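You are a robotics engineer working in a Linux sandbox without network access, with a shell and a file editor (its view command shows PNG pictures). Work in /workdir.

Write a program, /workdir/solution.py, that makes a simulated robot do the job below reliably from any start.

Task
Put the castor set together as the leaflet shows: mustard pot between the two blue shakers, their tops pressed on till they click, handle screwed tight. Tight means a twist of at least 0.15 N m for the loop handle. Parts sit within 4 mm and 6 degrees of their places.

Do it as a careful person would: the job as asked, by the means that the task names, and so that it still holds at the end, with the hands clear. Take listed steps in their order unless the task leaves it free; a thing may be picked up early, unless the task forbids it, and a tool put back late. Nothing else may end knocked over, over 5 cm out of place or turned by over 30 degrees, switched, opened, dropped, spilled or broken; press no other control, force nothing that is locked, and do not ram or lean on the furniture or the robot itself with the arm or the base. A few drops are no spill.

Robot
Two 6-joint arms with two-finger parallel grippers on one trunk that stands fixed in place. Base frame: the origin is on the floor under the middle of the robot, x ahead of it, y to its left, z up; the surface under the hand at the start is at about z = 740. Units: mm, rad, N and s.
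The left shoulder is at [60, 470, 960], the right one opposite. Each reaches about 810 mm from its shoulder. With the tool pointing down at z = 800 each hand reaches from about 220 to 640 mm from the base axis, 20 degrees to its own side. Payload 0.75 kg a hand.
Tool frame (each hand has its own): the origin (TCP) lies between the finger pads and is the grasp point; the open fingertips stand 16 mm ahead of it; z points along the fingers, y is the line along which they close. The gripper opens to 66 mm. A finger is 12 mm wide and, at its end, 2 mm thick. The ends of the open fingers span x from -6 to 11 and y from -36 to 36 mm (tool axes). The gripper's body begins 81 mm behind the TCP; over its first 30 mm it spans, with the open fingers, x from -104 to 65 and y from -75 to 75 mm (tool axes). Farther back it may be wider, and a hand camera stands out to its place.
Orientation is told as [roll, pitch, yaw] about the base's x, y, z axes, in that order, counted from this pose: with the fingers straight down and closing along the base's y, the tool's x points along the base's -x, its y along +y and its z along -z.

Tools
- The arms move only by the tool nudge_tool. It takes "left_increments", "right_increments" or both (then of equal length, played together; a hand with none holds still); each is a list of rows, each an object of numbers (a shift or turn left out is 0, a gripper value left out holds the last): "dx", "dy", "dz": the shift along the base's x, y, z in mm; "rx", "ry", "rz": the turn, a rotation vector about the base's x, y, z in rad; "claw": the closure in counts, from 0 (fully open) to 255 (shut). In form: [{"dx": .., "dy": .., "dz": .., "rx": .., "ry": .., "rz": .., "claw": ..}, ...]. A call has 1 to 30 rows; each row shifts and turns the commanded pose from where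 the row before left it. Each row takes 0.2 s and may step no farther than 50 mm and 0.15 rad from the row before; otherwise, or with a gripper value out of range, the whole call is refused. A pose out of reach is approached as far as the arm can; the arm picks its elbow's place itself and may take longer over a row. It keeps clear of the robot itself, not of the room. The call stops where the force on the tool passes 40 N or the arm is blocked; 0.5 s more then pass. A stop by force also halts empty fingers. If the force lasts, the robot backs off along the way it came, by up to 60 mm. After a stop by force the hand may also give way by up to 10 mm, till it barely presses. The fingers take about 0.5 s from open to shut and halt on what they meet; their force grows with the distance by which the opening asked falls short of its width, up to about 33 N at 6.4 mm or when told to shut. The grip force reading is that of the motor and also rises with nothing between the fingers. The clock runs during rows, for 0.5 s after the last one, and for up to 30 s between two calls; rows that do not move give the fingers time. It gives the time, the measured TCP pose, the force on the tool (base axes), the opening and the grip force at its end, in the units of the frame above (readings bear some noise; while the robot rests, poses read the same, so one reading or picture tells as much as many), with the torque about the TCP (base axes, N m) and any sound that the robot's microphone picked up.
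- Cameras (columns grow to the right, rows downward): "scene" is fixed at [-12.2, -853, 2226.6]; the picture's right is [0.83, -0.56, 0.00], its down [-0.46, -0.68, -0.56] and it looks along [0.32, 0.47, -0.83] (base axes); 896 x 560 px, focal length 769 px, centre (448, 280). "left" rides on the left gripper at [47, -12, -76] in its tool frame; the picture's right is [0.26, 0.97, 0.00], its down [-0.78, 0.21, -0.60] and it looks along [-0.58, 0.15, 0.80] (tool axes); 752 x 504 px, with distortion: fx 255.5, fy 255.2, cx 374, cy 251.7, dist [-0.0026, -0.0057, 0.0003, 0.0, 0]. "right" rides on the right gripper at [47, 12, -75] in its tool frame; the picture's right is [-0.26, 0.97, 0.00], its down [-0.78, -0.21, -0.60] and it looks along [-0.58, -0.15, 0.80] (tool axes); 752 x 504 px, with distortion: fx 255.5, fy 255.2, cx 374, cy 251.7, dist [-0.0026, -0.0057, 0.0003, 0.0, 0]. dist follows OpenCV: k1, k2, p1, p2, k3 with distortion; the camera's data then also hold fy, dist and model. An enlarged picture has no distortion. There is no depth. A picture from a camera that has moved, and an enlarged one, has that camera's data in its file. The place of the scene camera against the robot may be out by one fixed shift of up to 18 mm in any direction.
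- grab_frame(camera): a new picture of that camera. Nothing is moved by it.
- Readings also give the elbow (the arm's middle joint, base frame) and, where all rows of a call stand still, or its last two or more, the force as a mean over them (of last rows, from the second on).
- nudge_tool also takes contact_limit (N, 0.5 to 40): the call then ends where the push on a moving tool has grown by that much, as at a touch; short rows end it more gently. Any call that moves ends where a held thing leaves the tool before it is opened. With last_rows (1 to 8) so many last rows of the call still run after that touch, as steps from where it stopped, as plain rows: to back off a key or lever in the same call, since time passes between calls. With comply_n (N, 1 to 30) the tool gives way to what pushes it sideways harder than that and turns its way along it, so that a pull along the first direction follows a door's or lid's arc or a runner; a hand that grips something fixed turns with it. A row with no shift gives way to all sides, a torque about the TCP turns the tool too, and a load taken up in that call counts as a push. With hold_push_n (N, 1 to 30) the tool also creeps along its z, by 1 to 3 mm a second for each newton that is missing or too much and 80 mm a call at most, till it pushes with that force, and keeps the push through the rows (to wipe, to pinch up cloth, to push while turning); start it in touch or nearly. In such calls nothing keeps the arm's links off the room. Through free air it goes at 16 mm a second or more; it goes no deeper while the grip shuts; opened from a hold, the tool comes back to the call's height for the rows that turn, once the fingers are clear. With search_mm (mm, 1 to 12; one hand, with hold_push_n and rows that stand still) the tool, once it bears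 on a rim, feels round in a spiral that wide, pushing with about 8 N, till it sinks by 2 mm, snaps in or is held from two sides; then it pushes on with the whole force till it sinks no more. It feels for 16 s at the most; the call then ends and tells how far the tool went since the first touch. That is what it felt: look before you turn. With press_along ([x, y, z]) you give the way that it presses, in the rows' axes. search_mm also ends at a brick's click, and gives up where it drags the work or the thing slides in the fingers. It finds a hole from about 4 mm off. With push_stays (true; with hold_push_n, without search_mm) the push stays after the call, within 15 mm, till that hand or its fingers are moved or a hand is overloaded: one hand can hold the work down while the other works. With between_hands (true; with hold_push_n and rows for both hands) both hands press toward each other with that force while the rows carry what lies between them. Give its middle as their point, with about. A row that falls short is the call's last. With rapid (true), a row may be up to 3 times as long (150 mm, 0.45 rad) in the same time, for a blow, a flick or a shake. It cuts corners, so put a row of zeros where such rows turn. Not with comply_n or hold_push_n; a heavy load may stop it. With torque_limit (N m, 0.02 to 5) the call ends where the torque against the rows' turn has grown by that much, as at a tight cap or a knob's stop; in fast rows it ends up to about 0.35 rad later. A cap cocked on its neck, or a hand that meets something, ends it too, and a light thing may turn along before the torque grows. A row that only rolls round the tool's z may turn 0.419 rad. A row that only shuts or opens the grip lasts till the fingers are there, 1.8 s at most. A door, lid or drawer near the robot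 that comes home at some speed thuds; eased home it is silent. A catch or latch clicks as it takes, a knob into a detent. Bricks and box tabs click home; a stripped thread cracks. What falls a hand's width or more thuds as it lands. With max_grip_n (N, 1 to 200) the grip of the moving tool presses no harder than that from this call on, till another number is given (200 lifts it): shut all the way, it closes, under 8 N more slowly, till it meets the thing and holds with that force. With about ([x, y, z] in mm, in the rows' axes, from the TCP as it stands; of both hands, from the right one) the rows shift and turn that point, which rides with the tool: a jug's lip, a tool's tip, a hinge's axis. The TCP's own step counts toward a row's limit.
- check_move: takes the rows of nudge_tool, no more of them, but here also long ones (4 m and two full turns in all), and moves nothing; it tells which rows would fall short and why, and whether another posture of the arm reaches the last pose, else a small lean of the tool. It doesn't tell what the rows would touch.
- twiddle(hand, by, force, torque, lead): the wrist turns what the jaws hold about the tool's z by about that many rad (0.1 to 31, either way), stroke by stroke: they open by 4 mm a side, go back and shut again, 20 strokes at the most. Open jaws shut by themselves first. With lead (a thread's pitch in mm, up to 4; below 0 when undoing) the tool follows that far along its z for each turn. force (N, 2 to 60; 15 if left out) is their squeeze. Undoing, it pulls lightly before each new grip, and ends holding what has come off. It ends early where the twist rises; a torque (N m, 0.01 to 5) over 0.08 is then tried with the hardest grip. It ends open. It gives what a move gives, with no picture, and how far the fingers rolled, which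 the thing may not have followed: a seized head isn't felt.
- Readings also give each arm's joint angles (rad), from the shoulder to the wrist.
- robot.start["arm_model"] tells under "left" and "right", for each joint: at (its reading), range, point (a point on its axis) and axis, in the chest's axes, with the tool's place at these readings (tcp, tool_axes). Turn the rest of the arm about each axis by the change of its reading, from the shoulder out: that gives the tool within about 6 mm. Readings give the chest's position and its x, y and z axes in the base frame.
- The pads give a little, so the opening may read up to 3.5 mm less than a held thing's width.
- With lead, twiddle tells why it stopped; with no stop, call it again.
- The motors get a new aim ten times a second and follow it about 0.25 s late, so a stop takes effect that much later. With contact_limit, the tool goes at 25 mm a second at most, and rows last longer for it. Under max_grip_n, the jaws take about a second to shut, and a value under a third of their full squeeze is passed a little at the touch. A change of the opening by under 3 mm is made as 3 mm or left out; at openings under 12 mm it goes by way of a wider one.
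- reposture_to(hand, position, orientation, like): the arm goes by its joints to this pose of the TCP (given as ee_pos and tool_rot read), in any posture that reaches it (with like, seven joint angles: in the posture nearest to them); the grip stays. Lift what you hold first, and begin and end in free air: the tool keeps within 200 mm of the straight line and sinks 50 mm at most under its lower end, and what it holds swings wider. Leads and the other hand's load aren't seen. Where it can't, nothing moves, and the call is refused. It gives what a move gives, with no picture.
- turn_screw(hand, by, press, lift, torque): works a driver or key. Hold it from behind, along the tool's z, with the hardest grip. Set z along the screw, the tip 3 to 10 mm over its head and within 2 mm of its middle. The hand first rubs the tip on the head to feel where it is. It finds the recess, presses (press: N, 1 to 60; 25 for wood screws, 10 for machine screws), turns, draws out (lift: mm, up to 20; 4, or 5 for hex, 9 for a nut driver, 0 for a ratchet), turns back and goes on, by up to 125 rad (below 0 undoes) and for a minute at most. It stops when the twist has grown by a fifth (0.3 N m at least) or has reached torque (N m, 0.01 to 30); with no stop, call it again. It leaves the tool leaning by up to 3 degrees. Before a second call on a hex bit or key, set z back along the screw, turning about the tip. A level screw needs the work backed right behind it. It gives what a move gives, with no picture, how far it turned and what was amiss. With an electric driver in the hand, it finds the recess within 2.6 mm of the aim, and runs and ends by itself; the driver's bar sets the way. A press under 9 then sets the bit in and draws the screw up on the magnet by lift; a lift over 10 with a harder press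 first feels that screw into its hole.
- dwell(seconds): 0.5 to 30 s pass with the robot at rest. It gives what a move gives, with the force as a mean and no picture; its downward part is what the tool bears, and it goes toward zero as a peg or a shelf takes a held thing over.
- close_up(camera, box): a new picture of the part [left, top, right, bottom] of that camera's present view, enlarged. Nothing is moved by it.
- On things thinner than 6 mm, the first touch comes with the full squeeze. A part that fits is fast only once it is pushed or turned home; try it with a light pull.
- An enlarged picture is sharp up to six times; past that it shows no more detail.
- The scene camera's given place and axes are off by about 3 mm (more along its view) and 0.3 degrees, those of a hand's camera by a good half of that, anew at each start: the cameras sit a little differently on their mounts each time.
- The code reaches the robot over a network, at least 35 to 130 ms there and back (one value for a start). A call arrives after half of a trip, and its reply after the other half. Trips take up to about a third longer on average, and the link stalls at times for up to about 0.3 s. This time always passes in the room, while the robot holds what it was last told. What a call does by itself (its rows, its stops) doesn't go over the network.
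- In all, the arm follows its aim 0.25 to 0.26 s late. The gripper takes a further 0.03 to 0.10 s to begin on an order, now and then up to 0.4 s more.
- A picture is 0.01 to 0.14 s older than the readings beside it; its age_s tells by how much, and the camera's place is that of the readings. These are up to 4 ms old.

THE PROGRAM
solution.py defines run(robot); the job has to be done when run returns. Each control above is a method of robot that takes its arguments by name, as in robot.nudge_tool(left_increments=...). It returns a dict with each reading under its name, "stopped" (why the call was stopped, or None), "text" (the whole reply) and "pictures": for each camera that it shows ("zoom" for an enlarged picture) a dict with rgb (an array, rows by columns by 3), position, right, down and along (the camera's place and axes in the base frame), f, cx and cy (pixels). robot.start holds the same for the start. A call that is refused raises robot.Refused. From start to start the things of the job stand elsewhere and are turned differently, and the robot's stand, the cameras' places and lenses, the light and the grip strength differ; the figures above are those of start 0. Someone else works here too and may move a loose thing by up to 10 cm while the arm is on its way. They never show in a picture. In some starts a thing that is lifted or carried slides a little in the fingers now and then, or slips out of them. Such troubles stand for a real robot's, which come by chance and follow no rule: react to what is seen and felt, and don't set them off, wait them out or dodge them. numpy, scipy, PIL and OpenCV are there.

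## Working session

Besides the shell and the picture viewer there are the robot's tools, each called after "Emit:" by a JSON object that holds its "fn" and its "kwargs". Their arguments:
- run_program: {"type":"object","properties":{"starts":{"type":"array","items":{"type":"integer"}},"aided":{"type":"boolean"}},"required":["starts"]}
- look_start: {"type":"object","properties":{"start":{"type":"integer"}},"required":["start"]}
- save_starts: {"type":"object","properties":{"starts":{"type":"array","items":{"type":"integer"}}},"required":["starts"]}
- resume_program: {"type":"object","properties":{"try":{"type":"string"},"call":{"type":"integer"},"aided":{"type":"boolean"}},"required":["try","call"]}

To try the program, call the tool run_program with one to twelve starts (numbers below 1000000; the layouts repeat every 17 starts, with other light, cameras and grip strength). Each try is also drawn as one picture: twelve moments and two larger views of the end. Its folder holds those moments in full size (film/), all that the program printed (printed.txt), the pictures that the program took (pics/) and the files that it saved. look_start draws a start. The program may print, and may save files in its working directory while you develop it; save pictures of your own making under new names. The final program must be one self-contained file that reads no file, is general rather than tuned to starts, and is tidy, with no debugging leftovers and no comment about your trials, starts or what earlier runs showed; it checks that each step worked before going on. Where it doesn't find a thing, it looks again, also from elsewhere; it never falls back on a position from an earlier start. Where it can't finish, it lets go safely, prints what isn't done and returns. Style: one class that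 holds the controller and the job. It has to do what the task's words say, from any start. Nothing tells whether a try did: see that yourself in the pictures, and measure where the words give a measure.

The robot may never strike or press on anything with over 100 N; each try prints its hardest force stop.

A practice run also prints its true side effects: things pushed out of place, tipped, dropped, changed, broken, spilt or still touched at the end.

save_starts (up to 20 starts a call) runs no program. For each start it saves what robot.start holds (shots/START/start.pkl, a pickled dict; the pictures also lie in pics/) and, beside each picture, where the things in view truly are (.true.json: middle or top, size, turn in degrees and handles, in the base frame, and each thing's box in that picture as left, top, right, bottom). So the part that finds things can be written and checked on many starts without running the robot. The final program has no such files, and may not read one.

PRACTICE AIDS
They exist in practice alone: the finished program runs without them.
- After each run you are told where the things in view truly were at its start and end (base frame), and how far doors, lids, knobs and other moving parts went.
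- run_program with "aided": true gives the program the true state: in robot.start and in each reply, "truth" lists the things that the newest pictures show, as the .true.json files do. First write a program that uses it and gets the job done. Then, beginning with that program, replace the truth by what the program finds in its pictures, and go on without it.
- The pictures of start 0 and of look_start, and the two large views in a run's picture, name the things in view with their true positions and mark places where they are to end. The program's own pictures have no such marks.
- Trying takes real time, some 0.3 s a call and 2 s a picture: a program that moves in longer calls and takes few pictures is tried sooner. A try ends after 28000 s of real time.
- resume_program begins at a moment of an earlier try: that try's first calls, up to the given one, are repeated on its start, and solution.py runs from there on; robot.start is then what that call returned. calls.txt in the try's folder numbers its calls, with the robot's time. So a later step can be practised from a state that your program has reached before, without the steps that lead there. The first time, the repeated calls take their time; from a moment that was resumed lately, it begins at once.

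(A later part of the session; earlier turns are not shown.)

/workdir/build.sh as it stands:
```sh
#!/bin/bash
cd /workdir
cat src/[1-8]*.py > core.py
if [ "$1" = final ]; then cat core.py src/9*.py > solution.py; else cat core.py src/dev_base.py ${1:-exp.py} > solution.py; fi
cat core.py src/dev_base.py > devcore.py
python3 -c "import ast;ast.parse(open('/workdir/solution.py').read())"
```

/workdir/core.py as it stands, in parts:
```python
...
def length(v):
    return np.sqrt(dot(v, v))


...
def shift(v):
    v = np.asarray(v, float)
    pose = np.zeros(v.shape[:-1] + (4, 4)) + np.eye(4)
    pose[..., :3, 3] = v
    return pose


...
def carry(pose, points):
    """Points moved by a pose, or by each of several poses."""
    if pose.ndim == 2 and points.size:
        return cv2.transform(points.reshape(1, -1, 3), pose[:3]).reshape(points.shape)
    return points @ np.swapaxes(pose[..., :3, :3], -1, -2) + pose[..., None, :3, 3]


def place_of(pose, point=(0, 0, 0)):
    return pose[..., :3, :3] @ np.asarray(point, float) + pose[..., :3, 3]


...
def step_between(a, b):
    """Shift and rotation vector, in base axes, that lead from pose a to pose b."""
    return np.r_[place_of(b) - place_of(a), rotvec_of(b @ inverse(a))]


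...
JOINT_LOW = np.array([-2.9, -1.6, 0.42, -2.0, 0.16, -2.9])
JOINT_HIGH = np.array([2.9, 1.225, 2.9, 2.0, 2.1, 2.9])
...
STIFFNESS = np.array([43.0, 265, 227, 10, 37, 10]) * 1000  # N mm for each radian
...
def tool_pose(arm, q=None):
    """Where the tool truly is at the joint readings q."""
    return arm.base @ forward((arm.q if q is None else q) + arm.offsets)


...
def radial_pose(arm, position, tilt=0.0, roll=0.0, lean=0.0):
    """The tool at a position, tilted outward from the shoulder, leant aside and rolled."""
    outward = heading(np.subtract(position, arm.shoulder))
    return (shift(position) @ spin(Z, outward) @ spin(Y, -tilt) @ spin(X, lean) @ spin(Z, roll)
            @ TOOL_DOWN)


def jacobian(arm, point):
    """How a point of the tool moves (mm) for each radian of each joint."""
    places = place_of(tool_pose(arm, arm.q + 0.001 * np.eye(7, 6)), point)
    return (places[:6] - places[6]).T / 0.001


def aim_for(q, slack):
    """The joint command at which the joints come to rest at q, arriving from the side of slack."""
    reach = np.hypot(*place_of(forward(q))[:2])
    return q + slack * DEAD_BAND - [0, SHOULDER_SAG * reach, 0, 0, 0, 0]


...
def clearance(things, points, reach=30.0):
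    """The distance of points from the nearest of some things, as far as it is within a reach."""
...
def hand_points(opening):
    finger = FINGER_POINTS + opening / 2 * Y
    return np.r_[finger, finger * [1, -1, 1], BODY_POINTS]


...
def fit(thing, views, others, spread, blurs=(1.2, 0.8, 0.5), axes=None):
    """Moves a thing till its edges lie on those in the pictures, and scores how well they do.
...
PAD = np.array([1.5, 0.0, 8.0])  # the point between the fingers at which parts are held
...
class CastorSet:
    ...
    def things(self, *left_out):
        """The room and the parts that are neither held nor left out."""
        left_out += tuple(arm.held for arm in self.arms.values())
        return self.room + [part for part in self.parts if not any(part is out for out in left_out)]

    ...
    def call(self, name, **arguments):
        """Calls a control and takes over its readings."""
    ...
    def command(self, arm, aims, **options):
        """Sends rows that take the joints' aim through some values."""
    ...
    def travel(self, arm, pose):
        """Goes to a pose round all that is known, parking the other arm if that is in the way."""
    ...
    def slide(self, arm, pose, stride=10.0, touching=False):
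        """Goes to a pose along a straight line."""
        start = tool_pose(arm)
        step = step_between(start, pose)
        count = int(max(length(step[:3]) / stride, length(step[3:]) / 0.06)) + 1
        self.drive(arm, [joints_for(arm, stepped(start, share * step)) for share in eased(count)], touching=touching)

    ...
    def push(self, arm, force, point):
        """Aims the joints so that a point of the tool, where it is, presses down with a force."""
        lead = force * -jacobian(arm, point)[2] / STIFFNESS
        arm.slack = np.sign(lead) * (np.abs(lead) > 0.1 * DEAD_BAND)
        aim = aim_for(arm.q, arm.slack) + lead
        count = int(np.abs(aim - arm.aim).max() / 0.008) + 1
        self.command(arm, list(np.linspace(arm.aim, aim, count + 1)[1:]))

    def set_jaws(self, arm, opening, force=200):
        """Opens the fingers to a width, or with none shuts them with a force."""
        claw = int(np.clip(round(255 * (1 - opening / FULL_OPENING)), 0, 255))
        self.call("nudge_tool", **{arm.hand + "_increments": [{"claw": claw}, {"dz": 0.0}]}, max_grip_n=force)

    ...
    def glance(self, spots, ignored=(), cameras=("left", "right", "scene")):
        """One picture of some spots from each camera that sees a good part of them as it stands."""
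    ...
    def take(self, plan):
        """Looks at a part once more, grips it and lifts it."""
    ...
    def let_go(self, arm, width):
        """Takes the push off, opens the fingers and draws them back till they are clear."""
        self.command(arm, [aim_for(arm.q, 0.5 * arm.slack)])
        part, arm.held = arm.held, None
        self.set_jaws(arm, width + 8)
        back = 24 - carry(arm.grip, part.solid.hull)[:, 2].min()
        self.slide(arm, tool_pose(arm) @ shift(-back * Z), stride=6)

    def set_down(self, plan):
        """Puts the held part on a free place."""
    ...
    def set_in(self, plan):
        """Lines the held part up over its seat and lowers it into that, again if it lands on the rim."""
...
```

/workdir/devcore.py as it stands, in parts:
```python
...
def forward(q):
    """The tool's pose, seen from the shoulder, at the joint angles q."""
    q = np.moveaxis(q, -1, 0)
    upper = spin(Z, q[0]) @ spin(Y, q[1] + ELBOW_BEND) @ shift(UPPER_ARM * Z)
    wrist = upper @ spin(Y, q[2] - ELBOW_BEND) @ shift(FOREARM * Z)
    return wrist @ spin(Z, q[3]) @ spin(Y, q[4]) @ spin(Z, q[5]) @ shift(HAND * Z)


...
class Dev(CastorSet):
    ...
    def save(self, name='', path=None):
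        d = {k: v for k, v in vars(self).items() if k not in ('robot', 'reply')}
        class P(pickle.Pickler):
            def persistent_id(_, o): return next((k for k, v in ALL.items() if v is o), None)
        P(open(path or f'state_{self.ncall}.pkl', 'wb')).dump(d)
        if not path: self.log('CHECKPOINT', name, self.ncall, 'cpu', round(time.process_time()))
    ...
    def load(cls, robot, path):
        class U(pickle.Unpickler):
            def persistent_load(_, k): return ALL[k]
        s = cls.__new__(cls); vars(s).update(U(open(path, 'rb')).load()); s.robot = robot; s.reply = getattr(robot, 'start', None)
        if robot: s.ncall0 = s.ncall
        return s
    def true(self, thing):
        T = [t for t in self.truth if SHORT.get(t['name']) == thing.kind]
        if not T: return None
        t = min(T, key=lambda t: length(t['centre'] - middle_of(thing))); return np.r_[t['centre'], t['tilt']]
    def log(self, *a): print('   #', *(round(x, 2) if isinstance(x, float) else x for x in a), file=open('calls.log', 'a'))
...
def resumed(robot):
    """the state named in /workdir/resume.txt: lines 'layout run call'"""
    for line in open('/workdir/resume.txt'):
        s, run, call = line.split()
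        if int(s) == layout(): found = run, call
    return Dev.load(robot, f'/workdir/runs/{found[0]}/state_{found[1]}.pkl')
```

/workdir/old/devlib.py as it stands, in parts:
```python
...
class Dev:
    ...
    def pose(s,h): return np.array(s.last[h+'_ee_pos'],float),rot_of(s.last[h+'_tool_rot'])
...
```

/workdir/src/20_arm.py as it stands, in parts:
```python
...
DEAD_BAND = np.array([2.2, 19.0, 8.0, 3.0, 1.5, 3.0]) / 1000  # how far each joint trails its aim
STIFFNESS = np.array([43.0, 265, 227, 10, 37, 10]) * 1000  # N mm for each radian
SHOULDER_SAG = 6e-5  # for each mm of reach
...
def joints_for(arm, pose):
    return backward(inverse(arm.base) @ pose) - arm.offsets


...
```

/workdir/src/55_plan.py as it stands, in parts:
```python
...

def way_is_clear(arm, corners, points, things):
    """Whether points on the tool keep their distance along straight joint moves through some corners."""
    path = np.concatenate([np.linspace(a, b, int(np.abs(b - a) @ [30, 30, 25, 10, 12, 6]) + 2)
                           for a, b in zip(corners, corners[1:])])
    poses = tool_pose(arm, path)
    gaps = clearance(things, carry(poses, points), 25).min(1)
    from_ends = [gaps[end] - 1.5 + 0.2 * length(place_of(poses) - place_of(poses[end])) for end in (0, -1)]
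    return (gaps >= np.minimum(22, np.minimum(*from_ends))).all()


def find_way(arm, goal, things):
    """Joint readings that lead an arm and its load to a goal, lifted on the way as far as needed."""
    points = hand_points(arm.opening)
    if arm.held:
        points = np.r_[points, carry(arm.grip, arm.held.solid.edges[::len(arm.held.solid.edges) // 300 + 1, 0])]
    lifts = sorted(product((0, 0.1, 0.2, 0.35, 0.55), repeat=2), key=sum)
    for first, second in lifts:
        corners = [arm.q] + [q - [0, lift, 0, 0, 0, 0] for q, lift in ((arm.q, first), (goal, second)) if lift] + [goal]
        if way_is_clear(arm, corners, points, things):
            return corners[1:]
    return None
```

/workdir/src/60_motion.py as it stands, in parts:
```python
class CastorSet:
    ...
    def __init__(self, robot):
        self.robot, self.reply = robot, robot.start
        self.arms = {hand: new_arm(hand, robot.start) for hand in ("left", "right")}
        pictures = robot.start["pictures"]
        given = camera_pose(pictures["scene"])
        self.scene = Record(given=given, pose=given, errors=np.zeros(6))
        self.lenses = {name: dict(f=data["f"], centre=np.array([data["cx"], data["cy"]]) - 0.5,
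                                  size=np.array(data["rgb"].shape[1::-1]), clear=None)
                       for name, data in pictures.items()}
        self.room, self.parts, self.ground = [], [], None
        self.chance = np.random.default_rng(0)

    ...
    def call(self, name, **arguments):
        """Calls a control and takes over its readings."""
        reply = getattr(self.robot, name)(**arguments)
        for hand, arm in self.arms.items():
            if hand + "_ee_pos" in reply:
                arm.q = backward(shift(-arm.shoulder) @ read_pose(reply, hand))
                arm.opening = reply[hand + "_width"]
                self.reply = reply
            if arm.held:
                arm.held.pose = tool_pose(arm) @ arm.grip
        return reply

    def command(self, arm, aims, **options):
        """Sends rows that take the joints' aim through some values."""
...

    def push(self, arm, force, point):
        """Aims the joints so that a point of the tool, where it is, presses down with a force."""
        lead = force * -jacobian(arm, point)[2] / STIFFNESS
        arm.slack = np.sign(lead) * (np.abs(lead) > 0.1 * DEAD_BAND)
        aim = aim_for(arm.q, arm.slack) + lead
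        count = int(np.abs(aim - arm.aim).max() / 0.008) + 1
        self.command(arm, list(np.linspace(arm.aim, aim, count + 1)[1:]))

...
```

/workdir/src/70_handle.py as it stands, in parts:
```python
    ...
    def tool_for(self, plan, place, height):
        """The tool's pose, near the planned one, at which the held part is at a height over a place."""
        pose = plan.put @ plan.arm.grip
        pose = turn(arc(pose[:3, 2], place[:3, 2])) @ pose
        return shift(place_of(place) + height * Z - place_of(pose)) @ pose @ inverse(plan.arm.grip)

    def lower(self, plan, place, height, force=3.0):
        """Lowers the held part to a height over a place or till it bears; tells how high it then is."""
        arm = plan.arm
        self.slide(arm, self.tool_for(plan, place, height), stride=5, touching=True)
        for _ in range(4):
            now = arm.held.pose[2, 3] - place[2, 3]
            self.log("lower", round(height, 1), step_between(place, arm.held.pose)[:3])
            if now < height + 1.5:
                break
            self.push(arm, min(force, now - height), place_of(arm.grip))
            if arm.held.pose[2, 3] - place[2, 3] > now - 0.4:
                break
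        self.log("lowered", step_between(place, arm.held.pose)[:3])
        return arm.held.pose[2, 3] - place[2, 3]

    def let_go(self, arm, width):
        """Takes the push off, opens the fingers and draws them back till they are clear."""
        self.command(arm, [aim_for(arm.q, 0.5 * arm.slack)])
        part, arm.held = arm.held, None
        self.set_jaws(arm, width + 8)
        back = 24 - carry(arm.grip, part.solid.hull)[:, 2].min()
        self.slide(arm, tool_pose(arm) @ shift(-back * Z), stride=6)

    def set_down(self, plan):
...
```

Emit:
{"fn": "resume_program", "kwargs": {"try": "016_start15", "call": 125, "aided": true}}

```text
start 15: the program crashed; ended at 562 s after 269 calls; force stops 0; side effects: none; picture: runs/017_start15/film.png
truly, at the start (base frame, mm): castor stand middle [516.0, -177.0, 787.0], turned -7.0 degrees; ring frame middle [512.0, 56.0, 761.0], turned -4.0 degrees; red cruet middle [449.0, -432.0, 795.0], turned 14.0 degrees; glass stopper middle [644.0, -306.0, 769.0], turned -73.0 degrees; red cruet middle [672.0, -163.0, 795.0], turned -83.0 degrees; glass stopper middle [474.0, -659.0, 749.0], turned -22.0 degrees; blue shaker middle [548.0, -305.0, 786.0], turned -91.0 degrees; blue shaker middle [547.0, -375.0, 786.0], turned -91.0 degrees; yellow mustard pot middle [631.0, -461.0, 778.0], turned -108.0 degrees; mustard lid middle [404.0, -323.0, 760.0], turned 133.0 degrees; shaker top middle [478.0, -303.0, 760.0], turned -91.0 degrees; shaker top middle [477.0, -373.0, 760.0], turned -91.0 degrees; loop handle middle [565.0, 266.0, 755.0], turned 133.0 degrees; purple felt board middle [551.0, -160.0, 752.0], turned -91.0 degrees
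truly, at the end (base frame, mm): castor stand middle [515.0, -177.0, 787.0], turned -7.0 degrees; ring frame middle [510.0, -178.0, 803.0], turned -89.0 degrees; red cruet middle [499.0, -232.0, 809.0], turned -104.0 degrees; glass stopper middle [500.0, -233.0, 863.0], turned -71.0 degrees; red cruet middle [459.0, -178.0, 809.0], turned -99.0 degrees; glass stopper middle [460.0, -178.0, 863.0], turned -90.0 degrees; blue shaker middle [498.0, -123.0, 800.0], turned 26.0 degrees; blue shaker middle [562.0, -211.0, 800.0], turned -125.0 degrees; yellow mustard pot middle [562.0, -143.0, 792.0], turned -40.0 degrees; mustard lid middle [404.0, -323.0, 760.0], turned 134.0 degrees; shaker top middle [478.0, -303.0, 760.0], turned -91.0 degrees; shaker top middle [477.0, -373.0, 760.0], turned -91.0 degrees; loop handle middle [565.0, 266.0, 755.0], turned 133.0 degrees; purple felt board middle [551.0, -160.0, 752.0], turned -91.0 degrees; castor set leaflet middle [808.0, -116.0, 873.0], turned -89.0 degrees
Traceback (most recent call last):
  File "solution.py", line 1531, in run
    plan=d.plan(kind); d.take(plan); p=plan.part; seat=plan.place.seat
                       ~~~~~~^^^^^^
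  File "solution.py", line 1313, in take
    self.travel(arm, part.pose @ plan.grasp @ shift(-back * Z))
    ~~~~~~~~~~~^^^^^^^^^^^^^^^^^^^^^^^^^^^^^^^^^^^^^^^^^^^^^^^^
  File "solution.py", line 1090, in travel
    raise RuntimeError(f"there is no clear way for the {arm.hand} arm")
RuntimeError: there is no clear way for the right arm
```

```bash
cd /workdir; ./lg 017
```

```text
# plan cruet right 1 0.0 pitch 0 82 [ 504.4 -232.7  763.7] 0
# before grasp cruet 0.63 [-0.1  0.2 -0.4]
# settled 2 1.19 [-1.   0.1 -1.5]
# settled 4 0.54 [ 0.2 -0.4  0.1]
# held cruet 0.52 340 [-1.5  0.5 -0.6] [-0.5 -0.2  0.1]
# held cruet 0.46 550 [ 1.  -0.3 -0.9] [0.2 1.2 0. ]
# settled 6 0.97 [-0.7 -0.1 -1.2]
# lower 31 [-0.9 -0.3 29.4]
# lowered [-0.9 -0.3 29.4]
# lower -2 [1.1 1.4 0.7]
# lowered [1.1 1.4 0.7]
# after 0.58 [-1.8 -0.  -0.7] [-0.8  1.5 -0. ] [ 502. -231.  809.    0.]
# CHECKPOINT cruet 164 cpu 3
# plan cruet right 1 0.32 pitch -40 82 [ 461.1 -181.8  763.2] 0
# before grasp cruet 0.6 [ 0.2 -0.1  0.2]
# settled 1 1.5 [ 1.4 -0.2  0.4]
# settled 1 0.53 [0.4 0.2 0.4]
# held cruet 0.62 341 [0.1 0.3 0.6] [-0.1 -0.2 -0.1]
# held cruet 0.59 554 [-1.1  0.8 -0.5] [-0.1  0.1  0.1]
# settled 6 0.82 [-0.5 -0.2 -1.4]
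# lower 31 [ 2.1  1.1 33.7]
# lower 31 [-0.4  0.9 30. ]
# lowered [-0.4  0.9 30. ]
# lower -2 [1.5 2.2 0.5]
# lowered [1.6 2.3 0.4]
# after 0.61 [-0.6 -0.6 -0.8] [ 1.3  2.3 -0.1] [ 459. -179.  809.    0.]
# CHECKPOINT cruet 200 cpu 5
# plan shaker right 1 0.85 pitch 0 48 [ 496.2 -123.9  763.4] 0
# before grasp shaker 0.54 [ 0.  -0.2 -0.1]
# settled 1 0.88 [ 0.  -0.3 -2.3]
# settled 5 0.54 [ 0.4  0.1 -0. ]
# held shaker 0.6 583 [ 1.1 -0.   0.2] [-0.7 -0.1 -0. ]
# held shaker 0.57 602 [-0.1  0.3 -0.1] [-0.1 -0.   0. ]
# settled 6 0.79 [-0.1  0.8 -0.2]
# lower 31 [ 1.8  0.2 33.5]
# lower 31 [ 1.1  0.  32.3]
# lowered [ 1.1  0.  32.3]
# lower -2 [2.2 1.4 0.1]
# lowered [2.2 1.4 0. ]
# after 0.55 [-0.  -0.1  0.1] [2.1 1.5 0.1] [ 498. -122.  800.    0.]
# CHECKPOINT shaker 237 cpu 7
# plan shaker right 1 1.02 pitch 0 48 [ 566.4 -208.6  763.5] 0
# before grasp shaker 0.58 [-0.5 -0.2  0.3]
# settled 2 0.85 [-0.6  0.4  0.4]
# settled 5 0.73 [ 0.4 -0.5 -0.2]
# held shaker 0.57 774 [-0.2 -0.3 -0.3] [ 0. -0. -0.]
# held shaker 0.59 776 [-0.5  0.2 -0.2] [-0.  -0.3  0. ]
# settled 6 0.72 [ 0.3 -0.6  0.7]
# lower 31 [ 0.7  0.8 33. ]
# lower 31 [-0.5  0.1 30.8]
# lowered [-0.5  0.1 30.8]
# lower -2 [ 0.7  0.6 -0.1]
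# lowered [0.7 0.6 0. ]
# after 0.54 [0.4 0.4 0.1] [ 1.   0.9 -0. ] [ 563. -209.  800.    0.]
# CHECKPOINT shaker 280 cpu 9
# plan pot right 1 0.25 pitch -20 51 [ 563.9 -142.8  763.5] 0
# before grasp pot 0.58 [ 0.1 -0.3 -0.3]
# settled 1 1.38 [-0.6 -1.2 -0.5]
# settled 6 0.79 [ 0.6 -0.3 -0.9]
# held pot 0.66 500 [-0.7 -0.8  0.2] [ 0.4 -0.1 -0.1]
# held pot 0.66 467 [ 0.1  0.1 -0.1] [-0.1 -0.1  0. ]
# settled 6 1.34 [0.8 0.8 1.1]
# lower 31 [-1.6 -2.  27.6]
# lowered [-1.6 -2.  27.6]
# lower -2 [ 1.1 -0.6  0. ]
# lowered [ 1.  -0.7  0. ]
# after 0.66 [-0.3  0.3 -0.1] [ 0.8 -0.5  0. ] [ 562. -143.  792.    0.]
# CHECKPOINT pot 316 cpu 10
# plan stopper right 1 0.07 pitch -20 30 [ 504.7 -231.1  843.4] 0
# before grasp stopper 0.41 [ 0.2 -0.1  0.1]
# settled 1 1.46 [-1.3  0.1 -0.9]
# settled 6 0.56 [-0.1 -0.1  0.7]
# held stopper 0.44 387 [ 0.4  0.1 -0.5] [-0.3  0.   0.1]
# held stopper 0.45 380 [0.3 0.3 0.1] [-0.2 -0.   0. ]
# settled 6 0.75 [ 0.2  0.6 -0.9]
# lower 7 [ 0.3 -1.6  5.5]
# lowered [ 0.3 -1.6  5.5]
# lower -2 [ 1.5 -0.7 -0.4]
# lowered [ 1.6 -0.9 -0.4]
# after 0.47 [-0.4 -0.   0.2] [ 1.1 -1.  -0.1] [ 500. -233.  863.    0.]
# CHECKPOINT stopper 356 cpu 12
# plan stopper right 1 0.87 pitch 80 30 [ 462.2 -178.9  843.7] 0
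# before grasp stopper 0.4 [-0.2 -0.1  0.3]
# settled 1 1.34 [-1.2 -0.3 -0.1]
# settled 1 0.63 [-0.6 -0.  -0.4]
# held stopper 0.49 242 [-0.8  0.   0.5] [-0.4 -1.  -1. ]
# held stopper 0.49 243 [ 0.1 -0.2  0.1] [-0.1  0.1 -0.2]
# settled 6 0.59 [-0.2  0.2  0.2]
# lower 7 [-0.2  0.3  7.8]
# lowered [-0.2  0.3  7.8]
# lower -2 [1.  1.8 0.6]
# lower -2 [0.6 1.  0. ]
# lowered [0.4 1.  0. ]
# after 0.54 [-0.1 -0.7  0.2] [0.4 0.6 0.3] [ 460. -178.  863.    0.]
# CHECKPOINT stopper 392 cpu 14
# plan top right 1 0.38 pitch 10 11 [ 500.5 -122.1  827.6] 0
```

```bash
cd /workdir; python3 - <<'E'
f='src/55_plan.py'
s=open(f).read()
s=s[:s.index('def way_is_clear')]+'''def find_way(arm, goal, things):
    """Joint readings that lead an arm and its load to a goal, lifted on the way as far as needed."""
    points = hand_points(arm.opening)
    if arm.held:
        points = np.r_[points, carry(arm.grip, arm.held.solid.edges[::len(arm.held.solid.edges) // 300 + 1, 0])]
    ends = tool_pose(arm, np.array([arm.q, goal]))
    end_gaps = clearance(things, carry(ends, points), 25).min(1)

    def is_clear(a, b):
        poses = tool_pose(arm, np.linspace(a, b, int(np.abs(b - a) @ [30, 30, 25, 10, 12, 6]) + 2))
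        needed = (end_gaps - 1.5 + 0.15 * length(place_of(poses)[:, None] - place_of(ends))).min(1)
        return (clearance(things, carry(poses, points), 25).min(1) >= np.minimum(needed, 22)).all()

    lifts = np.outer([0, 0.1, 0.2, 0.35, 0.55], -np.eye(6)[1])
    detours = lifts[3] + np.random.default_rng(0).normal(size=(25, 6)) * [0.15, 0.1, 0.25, 0.1, 0.25, 0.1]
    for offsets in (lifts, np.r_[lifts, detours]):
        exits, entries = ([end] + [q for q in np.clip(end + offsets[1:], JOINT_LOW, JOINT_HIGH) if is_clear(end, q)][:6]
                          for end in (arm.q, goal))
        for a, b in sorted(product(exits, entries), key=lambda pair: length(pair[0] - arm.q) + length(pair[1] - goal)):
            if is_clear(a, b):
                return [q for q in (a, b) if q is not arm.q and q is not goal] + [goal]
    return None

'''
open(f,'w').write(s)
E
echo "15 017_start15 392" >> resume.txt
cat > exp.py <<'E'
def run(robot):
    d=resumed(robot); P={p.kind:p for p in d.parts}
    for n,kind in enumerate('top top lid'.split()):
        while True:
            plan=d.plan(kind); d.take(plan); p=plan.part; seat=plan.place.seat; a=plan.arm
            if seat: break
            d.set_down(plan)
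        h=d.set_in(plan); d.save('in')
        if kind=='top':
            for F in (8,14,20,26):
                r=d.call('nudge_tool',**{a.hand+'_increments':[{'dz':0.}]*8},hold_push_n=F,press_along=[0,0,-1]); d.log('press',F,step_between(seat.host.pose@seat.pose,p.pose)[:3])
                if 'lick' in r['text']: break
            a.slack=np.zeros(6); a.aim=aim_for(a.q,0)
        d.let_go(plan.arm,plan.width); p.seat=seat
        b=p.pose; fit(p,d.glance(carry(p.pose,p.solid.hull),[p]),d.things(p),[1.5,1.5,2,.03,.03,0]); d.log('after',p.score,step_between(b,p.pose)[:3],step_between(seat.host.pose@seat.pose,p.pose)[:3],d.true(p))
        d.save(kind)
E
./build.sh
```

```text
(no output)
```

Emit:
{"fn": "resume_program", "kwargs": {"try": "017_start15", "call": 392, "aided": true}}

```text
start 15: the program crashed; ended at 679 s after 83 calls; force stops 1, the hardest at 46 N; side effects: cs top0 is still touched; cs shaker1 is still touched; picture: runs/018_start15/film.png
truly, at the start (base frame, mm): castor stand middle [516.0, -177.0, 787.0], turned -7.0 degrees; ring frame middle [512.0, 56.0, 761.0], turned -4.0 degrees; red cruet middle [449.0, -432.0, 795.0], turned 14.0 degrees; glass stopper middle [644.0, -306.0, 769.0], turned -73.0 degrees; red cruet middle [672.0, -163.0, 795.0], turned -83.0 degrees; glass stopper middle [474.0, -659.0, 749.0], turned -22.0 degrees; blue shaker middle [548.0, -305.0, 786.0], turned -91.0 degrees; blue shaker middle [547.0, -375.0, 786.0], turned -91.0 degrees; yellow mustard pot middle [631.0, -461.0, 778.0], turned -108.0 degrees; mustard lid middle [404.0, -323.0, 760.0], turned 133.0 degrees; shaker top middle [478.0, -303.0, 760.0], turned -91.0 degrees; shaker top middle [477.0, -373.0, 760.0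], turned -91.0 degrees; loop handle middle [565.0, 266.0, 755.0], turned 133.0 degrees; purple felt board middle [551.0, -160.0, 752.0], turned -91.0 degrees
truly, at the end (base frame, mm): castor stand middle [516.0, -177.0, 787.0], turned -7.0 degrees; ring frame middle [511.0, -177.0, 803.0], turned -89.0 degrees; red cruet middle [499.0, -232.0, 809.0], turned -101.0 degrees; red cruet middle [459.0, -178.0, 809.0], turned -98.0 degrees; glass stopper middle [459.0, -178.0, 863.0], turned -89.0 degrees; blue shaker middle [498.0, -123.0, 800.0], turned 32.0 degrees; blue shaker middle [426.0, -319.0, 789.0], turned 5.0 degrees; yellow mustard pot middle [562.0, -144.0, 792.0], turned -40.0 degrees; mustard lid middle [390.0, -327.0, 756.0], turned 135.0 degrees; shaker top middle [415.0, -319.0, 826.0], turned 41.0 degrees; shaker top middle [498.0, -123.0, 839.0], turned 147.0 degrees; loop handle middle [565.0, 266.0, 755.0], turned 133.0 degrees; purple felt board middle [552.0, -160.0, 752.0], turned -91.0 degrees; castor set leaflet middle [808.0, -116.0, 873.0], turned -89.0 degrees
Traceback (most recent call last):
  File "solution.py", line 1530, in run
    plan=d.plan(kind); d.take(plan); p=plan.part; seat=plan.place.seat; a=plan.arm
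                       ~~~~~~^^^^^^
  File "solution.py", line 1314, in take
    self.travel(arm, part.pose @ plan.grasp @ shift(-back * Z))
    ~~~~~~~~~~~^^^^^^^^^^^^^^^^^^^^^^^^^^^^^^^^^^^^^^^^^^^^^^^^
  File "solution.py", line 1092, in travel
    self.swing(arm, corners, 0.9 if arm.held else 1.3)
    ~~~~~~~~~~^^^^^^^^^^^^^^^^^^^^^^^^^^^^^^^^^^^^^^^^
  File "solution.py", line 1078, in swing
    self.drive(arm, path)
    ~~~~~~~~~~^^^^^^^^^^^
  File "solution.py", line 1067, in drive
    self.command(arm, aims[1:])
    ~~~~~~~~~~~~^^^^^^^^^^^^^^^
  File "solution.py", line 1057, in command
    raise RuntimeError(f"the {arm.hand} arm was stopped: {reply['stopped']}")
RuntimeError: the right arm was stopped: stopped in row 4 (right hand): the force on the tool passed its limit at 46 N (the readings are from after the stop); the commanded pose is now the measured one
```

```bash
cd /workdir; W=420 ./lg 018 0 999 | grep -E "#|hold_push|stop" | grep -vE "#   view|#  *host"
```

```text
   # plan top right 1 0.38 pitch 10 11 [ 500.5 -122.1  827.6] 0
   # before grasp top 0.54 [-0.1 -0.4 -0.1]
   # settled 1 0.44 [0.  0.2 0.5]
   # settled 1 0.64 [-0.5  0.2  0.2]
   # held top 0.64 354 [ 1.1  0.1 -0.4] [0.8 0.6 0. ]
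   #   est-true [ 2.5  0.1  0.8 -0.4] [ 2.3 -0.   0.5  0.3]
   # held top 0.66 352 [-0.2 -0.1 -0.1] [ 0.1 -0.1  0. ]
   #   est-true [ 3.3 -0.6  0.1 -1.1] [ 2.3 -0.1  0.5  0.3]
   # settled 5 0.47 [-0.3  0.  -0.6]
   # lower 4 [-1.1 -0.7  5.8]
   # lower 4 [-2.9 -2.9  1.8]
   # lowered [-2.9 -2.9  1.8]
   # lower -2 [ 0.4 -1.   1.5]
   # lower -2 [ 1.1 -1.2  0.9]
   # lowered [ 0.8 -1.6  1. ]
   # CHECKPOINT in 420 cpu 3
421 nudge right=8 hold_push_n=8 press_along=[0, 0, -1] 599.9 [ 500.2 -127.   846. ] F [5.7, 5.3, 13.7] T [-0.08, 0.38, -0.02] w 27.7 24.7 
   # press 8 [ 1.3 -1.5  0.9]
422 nudge right=8 hold_push_n=14 press_along=[0, 0, -1] 602.1 [ 501.2 -126.3  844.9] F [3.9, 3.6, 17.7] T [-0.07, 0.44, 0.01] w 27.6 25.2  heard: snap
   # press 14 [ 2.4 -0.7 -0.1]
423 nudge right=8 hold_push_n=20 press_along=[0, 0, -1] 604.3 [ 502.7 -124.6  843.9] F [5.2, 6.5, 25.4] T [-0.17, 0.53, 0.08] w 27.4 25.1 
   # press 20 [ 4.1  1.1 -1. ]
424 nudge right=8 hold_push_n=26 press_along=[0, 0, -1] 606.5 [ 504.6 -123.   843.6] F [-2.1, -0.8, 32.0] T [-0.03, 0.61, 0.08] w 27.4 24.6 
   # press 26 [ 6.2  2.9 -1.3]
   # after 0.2 [-0.2 -1.9  1.2] [ 6.3  1.3 -0.2] [ 491. -128.  840.   11.]
   # CHECKPOINT top 429 cpu 3
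   # plan top right 1 0.41 pitch 10 11 [ 565.7 -209.   827.6] 0
   # before grasp top 0.64 [-0.3  0.1  0.2]
   # settled 2 0.83 [0.2 0.8 0.4]
   # settled 6 0.78 [ 0.4  0.  -1.4]
   # held top 0.64 299 [-0.7  0.  -1.3] [ 0.8 -0.2  0. ]
   #   est-true [ 2.5 -0.4  0.8 -0.5] [4.8 3.6 1.2 0.2]
   # held top 0.56 296 [ 0.  -0.  -0.3] [ 0.1 -0.3  0. ]
   #   est-true [ 3.   0.3  1.3 -0.5] [4.4 3.2 1.3 0.2]
   # settled 6 1.41 [-0.5 -1.2 -0. ]
   # lower 4 [ 0.6 -0.1  7.9]
   # lower 4 [-1.8 -1.2  4.1]
   # lowered [-1.8 -1.2  4.1]
   # lower -2 [-0.   0.6  1.2]
   # lower -2 [-0.2 -0.3  0.6]
   # lowered [-0.5 -0.6  0.5]
   # CHECKPOINT in 463 cpu 5
464 nudge right=8 hold_push_n=8 press_along=[0, 0, -1] 658.2 [ 562.4 -213.1  844.4] F [6.2, 2.2, 13.3] T [-0.07, 0.33, 0.04] w 27.3 24.9 
   # press 8 [-0.2 -0.5  0.3]
465 nudge right=8 hold_push_n=14 press_along=[0, 0, -1] 660.4 [ 564.4 -212.   844.5] F [0.4, 0.5, 18.0] T [-0.13, 0.36, 0.01] w 27.3 25.1 
   # press 14 [1.9 0.7 0.4]
466 nudge right=8 hold_push_n=20 press_along=[0, 0, -1] 662.5 [ 565.9 -209.6  843.5] F [-1.5, -0.4, 23.5] T [0.07, 0.59, 0.02] w 27.3 25.3  heard: snap
   # press 20 [ 3.7  3.2 -0.6]
467 nudge right=8 hold_push_n=26 press_along=[0, 0, -1] 664.7 [ 567.5 -208.4  843.4] F [-2.2, 0.2, 30.9] T [-0.05, 0.82, 0.11] w 27.3 25.6 
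   # press 26 [ 5.3  4.6 -0.6]
   # after 0.24 [-0.4 -1.2  1.6] [5.2 3.7 0.9] [ 551. -215.  840.   13.]
   # CHECKPOINT top 472 cpu 5
   # plan lid right 1 0.05 pitch 20 26 [ 565.6 -143.7  815.3] 0
475 nudge right=5 678.7 [ 415.2 -320.   830.3] F [7.8, 2.3, 1.0] T [0.08, -0.3, 0.08] w 28.0 7.0 stopped in row 4 (right hand): the force on the tool passed its limit at 46 N (the readings are from after the stop); the commanded pose is now the measured one stops so far: 1, the hardest at 46 N stopped in row 4 (right hand): the force on the tool passed its limit at 46 N (the readings are from after the stop); the com
```

```bash
cd /workdir; W=230 ./lg 018 425 431; W=230 ./lg 018 468 475; python3 viz.py 018 4 400 428 429 471 472
```

```text
425 nudge right=3 607.6 [ 504.9 -122.7  843.5] F [-3.1, -1.2, 33.8] T [-0.04, 0.64, 0.08] w 27.4 25.0 
426 nudge right=2 max_grip_n=200 608.8 [ 507.6 -123.7  843.5] F [9.6, 6.0, 26.5] T [-0.16, 0.82, -0.03] w 38.2 0.1 
427 nudge right=7 610.8 [ 497.3 -132.5  843.2] F [14.5, 14.2, 5.2] T [0.45, -0.15, -0.1] w 38.6 0.3 
   # after 0.2 [-0.2 -1.9  1.2] [ 6.3  1.3 -0.2] [ 491. -128.  840.   11.]
   # CHECKPOINT top 429 cpu 3
   # plan top right 1 0.41 pitch 10 11 [ 565.7 -209.   827.6] 0
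430 nudge right=2 max_grip_n=200 612.4 [ 497.5 -138.2  841. ] F [4.6, 4.0, 1.7] T [0.22, -0.28, -0.03] w 41.6 0.0 
431 nudge right=19 616.9 [ 471.  -318.2  775. ] F [-10.0, -2.9, 4.6] T [0.01, 0.14, -0.01] w 41.6 0.0 
468 nudge right=3 665.9 [ 567.7 -208.1  843.3] F [3.7, 3.5, 32.0] T [-0.03, 0.8, 0.09] w 27.3 25.0 
469 nudge right=2 max_grip_n=200 666.9 [ 569.8 -209.4  843.4] F [0.5, -0.8, 27.8] T [0.3, 0.84, 0.05] w 38.4 0.1 
470 nudge right=8 669.1 [ 557.7 -217.9  843.4] F [17.6, 10.2, 4.4] T [0.38, -0.18, -0.1] w 38.3 0.0 
   # after 0.24 [-0.4 -1.2  1.6] [5.2 3.7 0.9] [ 551. -215.  840.   13.]
   # CHECKPOINT top 472 cpu 5
   # plan lid right 1 0.05 pitch 20 26 [ 565.6 -143.7  815.3] 0
473 nudge right=2 max_grip_n=200 670.7 [ 557.7 -219.2  844.3] F [11.5, 5.3, 4.9] T [0.36, -0.24, 0.0] w 27.9 7.5 
474 nudge right=30 677.4 [ 414.3 -316.8  859.7] F [12.9, 8.3, -5.0] T [-0.29, 0.3, -0.1] w 27.8 6.5 
475 nudge right=5 678.7 [ 415.2 -320.   830.3] F [7.8, 2.3, 1.0] T [0.08, -0.3, 0.08] w 28.0 7.0 stopped in row 4 (right hand): the force on the tool passed its limit at 46 N (the readings are from after the stop); the commanded p
```

View /workdir/v/a.png

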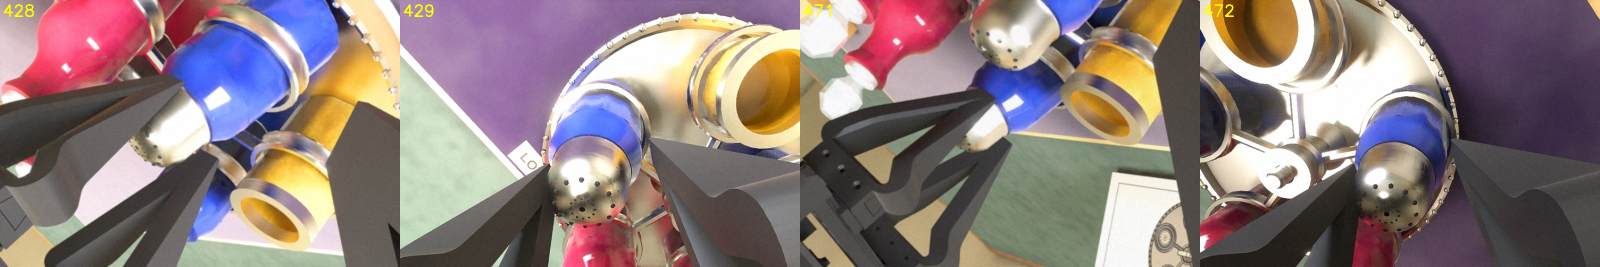

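```bash
cd /workdir
cat > exp.py <<'E'
def run(robot):
    d=resumed(robot); a=d.arms['right']; rec=[]
    d.set_jaws(a,0)
    def note(tag): 
        r=d.reply; rec.append(np.r_[tag,a.aim,a.q,r['right_contact_force'],r['right_ft_torque']])
    for n,(pos,tilt) in enumerate((([320,-330,770],0.1),([590,-300,790],0.6))):
        d.travel(a,radial_pose(a,pos,tilt,.3)); z=740 if n==0 else 749
        d.slide(a,radial_pose(a,[*pos[:2],z+16],tilt,.3),touching=True); a0=a.aim.copy(); note(n)
        lead=-jacobian(a,[1.5,0,15])[2]/STIFFNESS
        for F in (4,8,12,16): d.command(a,[a0+F*lead]); note(n); d.log(F,place_of(tool_pose(a)),d.reply['right_contact_force'])
        a1=a.aim.copy()
        for j,amp in enumerate([.02,.015,.015,.04,.02,.04]):
            for s in (1,-1): d.command(a,[a1+s*amp*np.eye(6)[j]]); note(n)
        for F in (16,12,8,4,0,-5,-20): d.command(a,[a0+F*lead]); note(n)
    np.save('rec.npy',rec)
E
./build.sh
```

```text
(no output)
```

Emit:
{"fn": "resume_program", "kwargs": {"try": "017_start15", "call": 392, "aided": true}}

```text
start 15: the program ran to its end; ended at 626 s after 52 calls; force stops 0; side effects: none; picture: runs/019_start15/film.png
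truly, at the start (base frame, mm): castor stand middle [516.0, -177.0, 787.0], turned -7.0 degrees; ring frame middle [512.0, 56.0, 761.0], turned -4.0 degrees; red cruet middle [449.0, -432.0, 795.0], turned 14.0 degrees; glass stopper middle [644.0, -306.0, 769.0], turned -73.0 degrees; red cruet middle [672.0, -163.0, 795.0], turned -83.0 degrees; glass stopper middle [474.0, -659.0, 749.0], turned -22.0 degrees; blue shaker middle [548.0, -305.0, 786.0], turned -91.0 degrees; blue shaker middle [547.0, -375.0, 786.0], turned -91.0 degrees; yellow mustard pot middle [631.0, -461.0, 778.0], turned -108.0 degrees; mustard lid middle [404.0, -323.0, 760.0], turned 133.0 degrees; shaker top middle [478.0, -303.0, 760.0], turned -91.0 degrees; shaker top middle [477.0, -373.0, 760.0], turned -91.0 degrees; loop handle middle [565.0, 266.0, 755.0], turned 133.0 degrees; purple felt board middle [551.0, -160.0, 752.0], turned -91.0 degrees
truly, at the end (base frame, mm): castor stand middle [515.0, -178.0, 787.0], turned -7.0 degrees; ring frame middle [510.0, -178.0, 803.0], turned -90.0 degrees; red cruet middle [498.0, -231.0, 809.0], turned -104.0 degrees; glass stopper middle [499.0, -232.0, 863.0], turned -71.0 degrees; red cruet middle [459.0, -178.0, 809.0], turned -99.0 degrees; glass stopper middle [460.0, -178.0, 863.0], turned -90.0 degrees; blue shaker middle [497.0, -123.0, 800.0], turned 26.0 degrees; blue shaker middle [562.0, -211.0, 800.0], turned -125.0 degrees; yellow mustard pot middle [562.0, -143.0, 792.0], turned -40.0 degrees; mustard lid middle [403.0, -323.0, 760.0], turned 134.0 degrees; shaker top middle [478.0, -303.0, 760.0], turned -91.0 degrees; shaker top middle [477.0, -373.0, 760.0], turned -91.0 degrees; loop handle middle [565.0,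 266.0, 755.0], turned 133.0 degrees; purple felt board middle [551.0, -160.0, 752.0], turned -91.0 degrees; castor set leaflet middle [808.0, -116.0, 873.0], turned -89.0 degrees
```

```bash
cd /workdir; ./lg 019; cat > t.py <<'E'
from devcore import *
np.set_printoptions(precision=2)
R=np.load('runs/019_start15/rec.npy'); tau=[]
for r in R:
    q=r[7:13]; P=forward(q); J=np.array([step_between(P,forward(q+1e-4*e))/1e-4 for e in np.eye(6)]); J[:,:3]/=1000
    tau.append(-J@r[13:19])
tau=np.array(tau); e=R[:,1:7]-R[:,7:13]
for n in (0,1):
    m=R[:,0]==n
    for j in range(6):
        A=np.c_[e[m,j],np.ones(m.sum())]; c=np.linalg.lstsq(A,tau[m,j],rcond=None)[0]
        print(n,j,'kp %.1f'%c[0],'offset mrad %.1f'%(-1000*c[1]/c[0]),'res %.2f'%np.std(A@c-tau[m,j]),'range %.2f'%np.ptp(tau[m,j]),'e range %.0f'%(1000*np.ptp(e[m,j])))
E
python3 t.py
```

```text
# 4 [ 320.  -330.6  756.7] [3.2, -2.0, 15.7]
# 8 [ 320.  -330.7  756.7] [-2.0, -3.9, 16.8]
# 12 [ 320.  -330.7  756.8] [3.1, -2.1, 19.8]
# 16 [ 320.  -330.7  756.8] [-1.1, -3.5, 23.9]
# 4 [ 590.9 -299.   767.5] [-10.8, -5.0, 9.6]
# 8 [ 590.8 -299.1  767.6] [-7.7, -4.2, 11.4]
# 12 [ 590.8 -299.2  767.5] [0.6, 0.6, 13.8]
# 16 [ 590.5 -299.4  767.5] [4.8, 1.4, 17.9]
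0 0 kp 147.1 offset mrad -1.1 res 0.42 range 5.80 e range 38
0 1 kp 251.2 offset mrad -7.6 res 1.15 range 13.20 e range 55
0 2 kp 505.5 offset mrad 7.7 res 1.37 range 13.46 e range 27
0 3 kp 22.6 offset mrad -5.6 res 0.22 range 1.37 e range 29
0 4 kp 115.6 offset mrad 1.7 res 0.90 range 4.99 e range 28
0 5 kp 3.7 offset mrad 4.8 res 0.08 range 0.37 e range 25
1 0 kp 118.7 offset mrad -2.2 res 0.59 range 5.33 e range 41
1 1 kp 246.4 offset mrad -22.6 res 1.22 range 19.53 e range 91
1 2 kp 378.5 offset mrad 3.4 res 1.35 range 18.24 e range 45
1 3 kp -2.3 offset mrad 19.2 res 0.08 range 0.45 e range 59
1 4 kp 117.9 offset mrad -4.3 res 1.19 range 7.53 e range 45
1 5 kp 2.1 offset mrad -4.8 res 0.05 range 0.24 e range 67
```

```bash
cd /workdir; python3 - <<'E'
def sub(f,a,b,n=1):
    s=open(f).read(); assert s.count(a)>=1,(f,a); open(f,'w').write(s.replace(a,b) if n==0 else s.replace(a,b,n))
sub('src/20_arm.py','[43.0, 265, 227, 10, 37, 10]','[130.0, 250, 420, 20, 115, 10]')
f='src/60_motion.py'
sub(f,'''    def push(self, arm, force, point):
        """Aims the joints so that a point of the tool, where it is, presses down with a force."""
        lead = force * -jacobian(arm, point)[2] / STIFFNESS
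        arm.slack = np.sign(lead) * (np.abs(lead) > 0.1 * DEAD_BAND)
        aim = aim_for(arm.q, arm.slack) + lead
''','''    def push(self, arm, pose, force, point):
        """Aims the joints so that a point of the tool, at a pose, presses straight down with a force."""
        down = -jacobian(arm, point)[2]
        arm.slack = np.sign(down) * (np.abs(down) > 40) * (force > 0)
        aim = aim_for(joints_for(arm, pose), arm.slack) + force * down / STIFFNESS
''')
sub(f,'''        return reply

    def command''','''        self.heard += [line for line in reply.get("text", "").splitlines() if line.startswith("heard")]
        return reply

    def command''')
sub(f,'self.room, self.parts, self.ground = [], [], None','self.room, self.parts, self.ground, self.heard = [], [], None, []')
f='src/70_handle.py'
sub(f,'self.push(arm, min(force, now - height), place_of(arm.grip))','self.push(arm, self.tool_for(plan, place, now), min(force, now - height), place_of(arm.grip))')
sub(f,'''        self.command(arm, [aim_for(arm.q, 0.5 * arm.slack)])
''','''        self.push(arm, tool_pose(arm), 0, PAD)
''')
sub(f,'''        back = 24 - carry(arm.grip, part.solid.hull)[:, 2].min()
        self.slide(arm, tool_pose(arm) @ shift(-back * Z), stride=6)
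''','''        clear = tool_pose(arm) @ shift((carry(arm.grip, part.solid.hull)[:, 2].min() - 26) * Z)
        for _ in range(3):
            if length(place_of(clear) - place_of(tool_pose(arm))) > 7:
                self.slide(arm, clear, stride=6)
''')
s=open(f).read()
s+='''    def press_home(self, plan):
        """Presses the held top harder and harder till it clicks."""
        arm, place = plan.arm, plan.place.seat.host.pose @ plan.place.seat.pose
        for force in (10, 15, 20, 25, 30):
            if any("snap" in line or "click" in line for line in self.heard):
                return
            self.push(arm, self.tool_for(plan, place, arm.held.pose[2, 3] - place[2, 3]), force, place_of(arm.grip))
            self.log("press", force, step_between(place, arm.held.pose)[:3], self.reply[arm.hand + "_contact_force"], self.heard)
        raise RuntimeError("the top does not click")

'''
open(f,'w').write(s)
E
cat > exp.py <<'E'
def run(robot):
    d=resumed(robot); P={p.kind:p for p in d.parts}; d.heard=[]
    for n,kind in enumerate('top top lid handle'.split()):
        while True:
            plan=d.plan(kind); d.take(plan); p=plan.part; seat=plan.place.seat; a=plan.arm; d.heard=[]
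            if seat: break
            d.set_down(plan); d.save('staged')
        if kind=='handle': d.cur=plan; d.save('handle in hand'); print(d.reply.keys()); return
        h=d.set_in(plan)
        if kind=='top': d.press_home(plan)
        d.let_go(plan.arm,plan.width); p.seat=seat
        b=p.pose; fit(p,d.glance(carry(p.pose,p.solid.hull),[p]),d.things(p),[1.5,1.5,2,.03,.03,0]); d.log('after',p.score,step_between(b,p.pose)[:3],step_between(seat.host.pose@seat.pose,p.pose)[:3],d.true(p))
        d.save(kind)
E
./build.sh
```

```text
(no output)
```

Emit:
{"fn": "resume_program", "kwargs": {"try": "017_start15", "call": 392, "aided": true}}

```text
start 15: the program crashed; ended at 724 s after 123 calls; force stops 0; side effects: castor board is still touched; cs handle is still touched; picture: runs/020_start15/film.png
truly, at the start (base frame, mm): castor stand middle [516.0, -177.0, 787.0], turned -7.0 degrees; ring frame middle [512.0, 56.0, 761.0], turned -4.0 degrees; red cruet middle [449.0, -432.0, 795.0], turned 14.0 degrees; glass stopper middle [644.0, -306.0, 769.0], turned -73.0 degrees; red cruet middle [672.0, -163.0, 795.0], turned -83.0 degrees; glass stopper middle [474.0, -659.0, 749.0], turned -22.0 degrees; blue shaker middle [548.0, -305.0, 786.0], turned -91.0 degrees; blue shaker middle [547.0, -375.0, 786.0], turned -91.0 degrees; yellow mustard pot middle [631.0, -461.0, 778.0], turned -108.0 degrees; mustard lid middle [404.0, -323.0, 760.0], turned 133.0 degrees; shaker top middle [478.0, -303.0, 760.0], turned -91.0 degrees; shaker top middle [477.0, -373.0, 760.0], turned -91.0 degrees; loop handle middle [565.0, 266.0, 755.0], turned 133.0 degrees; purple felt board middle [551.0, -160.0, 752.0], turned -91.0 degrees
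truly, at the end (base frame, mm): castor stand middle [515.0, -178.0, 787.0], turned -7.0 degrees; ring frame middle [510.0, -178.0, 803.0], turned -90.0 degrees; red cruet middle [499.0, -233.0, 809.0], turned -104.0 degrees; glass stopper middle [500.0, -233.0, 863.0], turned -71.0 degrees; red cruet middle [459.0, -178.0, 809.0], turned -99.0 degrees; glass stopper middle [460.0, -178.0, 863.0], turned -90.0 degrees; blue shaker middle [498.0, -124.0, 800.0], turned 24.0 degrees; blue shaker middle [563.0, -210.0, 800.0], turned -124.0 degrees; yellow mustard pot middle [562.0, -143.0, 792.0], turned -40.0 degrees; mustard lid middle [563.0, -143.0, 830.0], turned -41.0 degrees; shaker top middle [563.0, -210.0, 839.0], turned -91.0 degrees; shaker top middle [498.0, -124.0, 839.0], turned 139.0 degrees; loop handle middle [565.0, 265.0, 755.0], turned 133.0 degrees; purple felt board middle [551.0, -160.0, 752.0], turned -91.0 degrees; castor set leaflet middle [808.0, -116.0, 873.0], turned -89.0 degrees
Traceback (most recent call last):
  File "solution.py", line 1543, in run
    plan=d.plan(kind); d.take(plan); p=plan.part; seat=plan.place.seat; a=plan.arm; d.heard=[]
                       ~~~~~~^^^^^^
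  File "solution.py", line 1327, in take
    raise RuntimeError(f"the fingers did not get the {part.kind}")
RuntimeError: the fingers did not get the handle
```

```bash
cd /workdir; ./lg 020
```

```text
# plan top right 1 0.38 pitch 10 11 [ 500.5 -122.1  827.6] 0
# before grasp top 0.55 [-0.1 -0.4 -0.2]
# settled 1 0.98 [-0.4 -0.9  0.5]
# settled 1 0.77 [-0.2  0.7 -0.9]
# held top 0.62 345 [ 1.9  0.4 -0.5] [1.  0.3 0.1]
# held top 0.66 350 [-0.3  0.  -0. ] [0.2 0.1 0. ]
# settled 5 0.44 [ 0.4 -0.1 -0. ]
# lower 4 [ 0.2 -0.5  6.1]
# lower 4 [-1.2 -1.1  2.2]
# lowered [-1.2 -1.1  2.2]
# lower -2 [0.8 0.4 0.9]
# lowered [0.5 0.1 0.9]
# press 10 [ 0.6 -0.4  1.1] [-2.2, 0.1, 13.3] []
# press 15 [ 0.5 -0.8  1. ] [-6.6, -3.7, 15.7] []
# press 20 [ 0.  -0.9  0.1] [-10.3, -6.7, 18.6] ['heard: snap']
# after 0.65 [-0.8  0.4  0.2] [-0.4 -0.9  0.3] [ 498. -124.  839.    0.]
# CHECKPOINT top 427 cpu 3
# plan top right 1 0.41 pitch 10 11 [ 565.7 -209.   827.6] 0
# before grasp top 0.61 [-0.4  0.2  0.3]
# settled 1 1.42 [-1.3 -0.5 -1. ]
# settled 6 0.73 [-0.4  0.3 -0.6]
# held top 0.62 313 [-0.1  0.  -0.4] [0.4 0.2 0. ]
# held top 0.62 314 [0.  0.2 0. ] [-0.   0.1 -0. ]
# settled 6 1.19 [1.  0.2 1.3]
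# lower 4 [-0.1  0.8  5.1]
# lowered [-0.1  0.8  5.1]
# lower -2 [0.7 0.8 1.6]
# lowered [0.2 0.5 1.4]
# press 10 [0.2 0.2 1.3] [-3.7, -1.1, 12.1] []
# press 15 [-0.2 -0.3  0.4] [-1.7, -1.3, 15.9] ['heard: snap']
# after 0.64 [0.6 0.6 0. ] [0.4 0.6 0.4] [ 563. -210.  839.    0.]
# CHECKPOINT top 464 cpu 5
# plan lid right 1 0.05 pitch 20 26 [ 565.6 -143.7  815.3] 0
# before grasp lid 0.52 [-0.6  0.1  0. ]
# settled 1 1.14 [-0.8 -0.6 -0.2]
# settled 2 0.8 [ 0.6 -0.5 -0.2]
# held lid 0.5 337 [1.4 0.3 0.1] [-0.8 -0.8 -0.1]
# held lid 0.54 337 [-0.2 -0.8 -0.5] [0.7 0.2 0.1]
# settled 6 0.56 [0.4 0.1 0.3]
# lower 0 [-0.   0.7  0.3]
# lowered [-0.   0.7  0.3]
# lower -2 [ 0.2  0.9 -0. ]
# lowered [ 0.4  0.7 -0.2]
# after 0.45 [ 0.1  0.  -1.8] [ 0.7  0.7 -0.9] [ 563. -143.  830.    0.]
# CHECKPOINT lid 501 cpu 7
# plan handle left 2 5.06 pitch -70 33 [475.   5. 749.] 0
# before grasp handle 0.44 [-0.9 -0.3  0.8]
# settled 1 1.35 [-1.2  0.6 -0.4]
# settled 6 2.54 [1.6 1.8 1.5]
```

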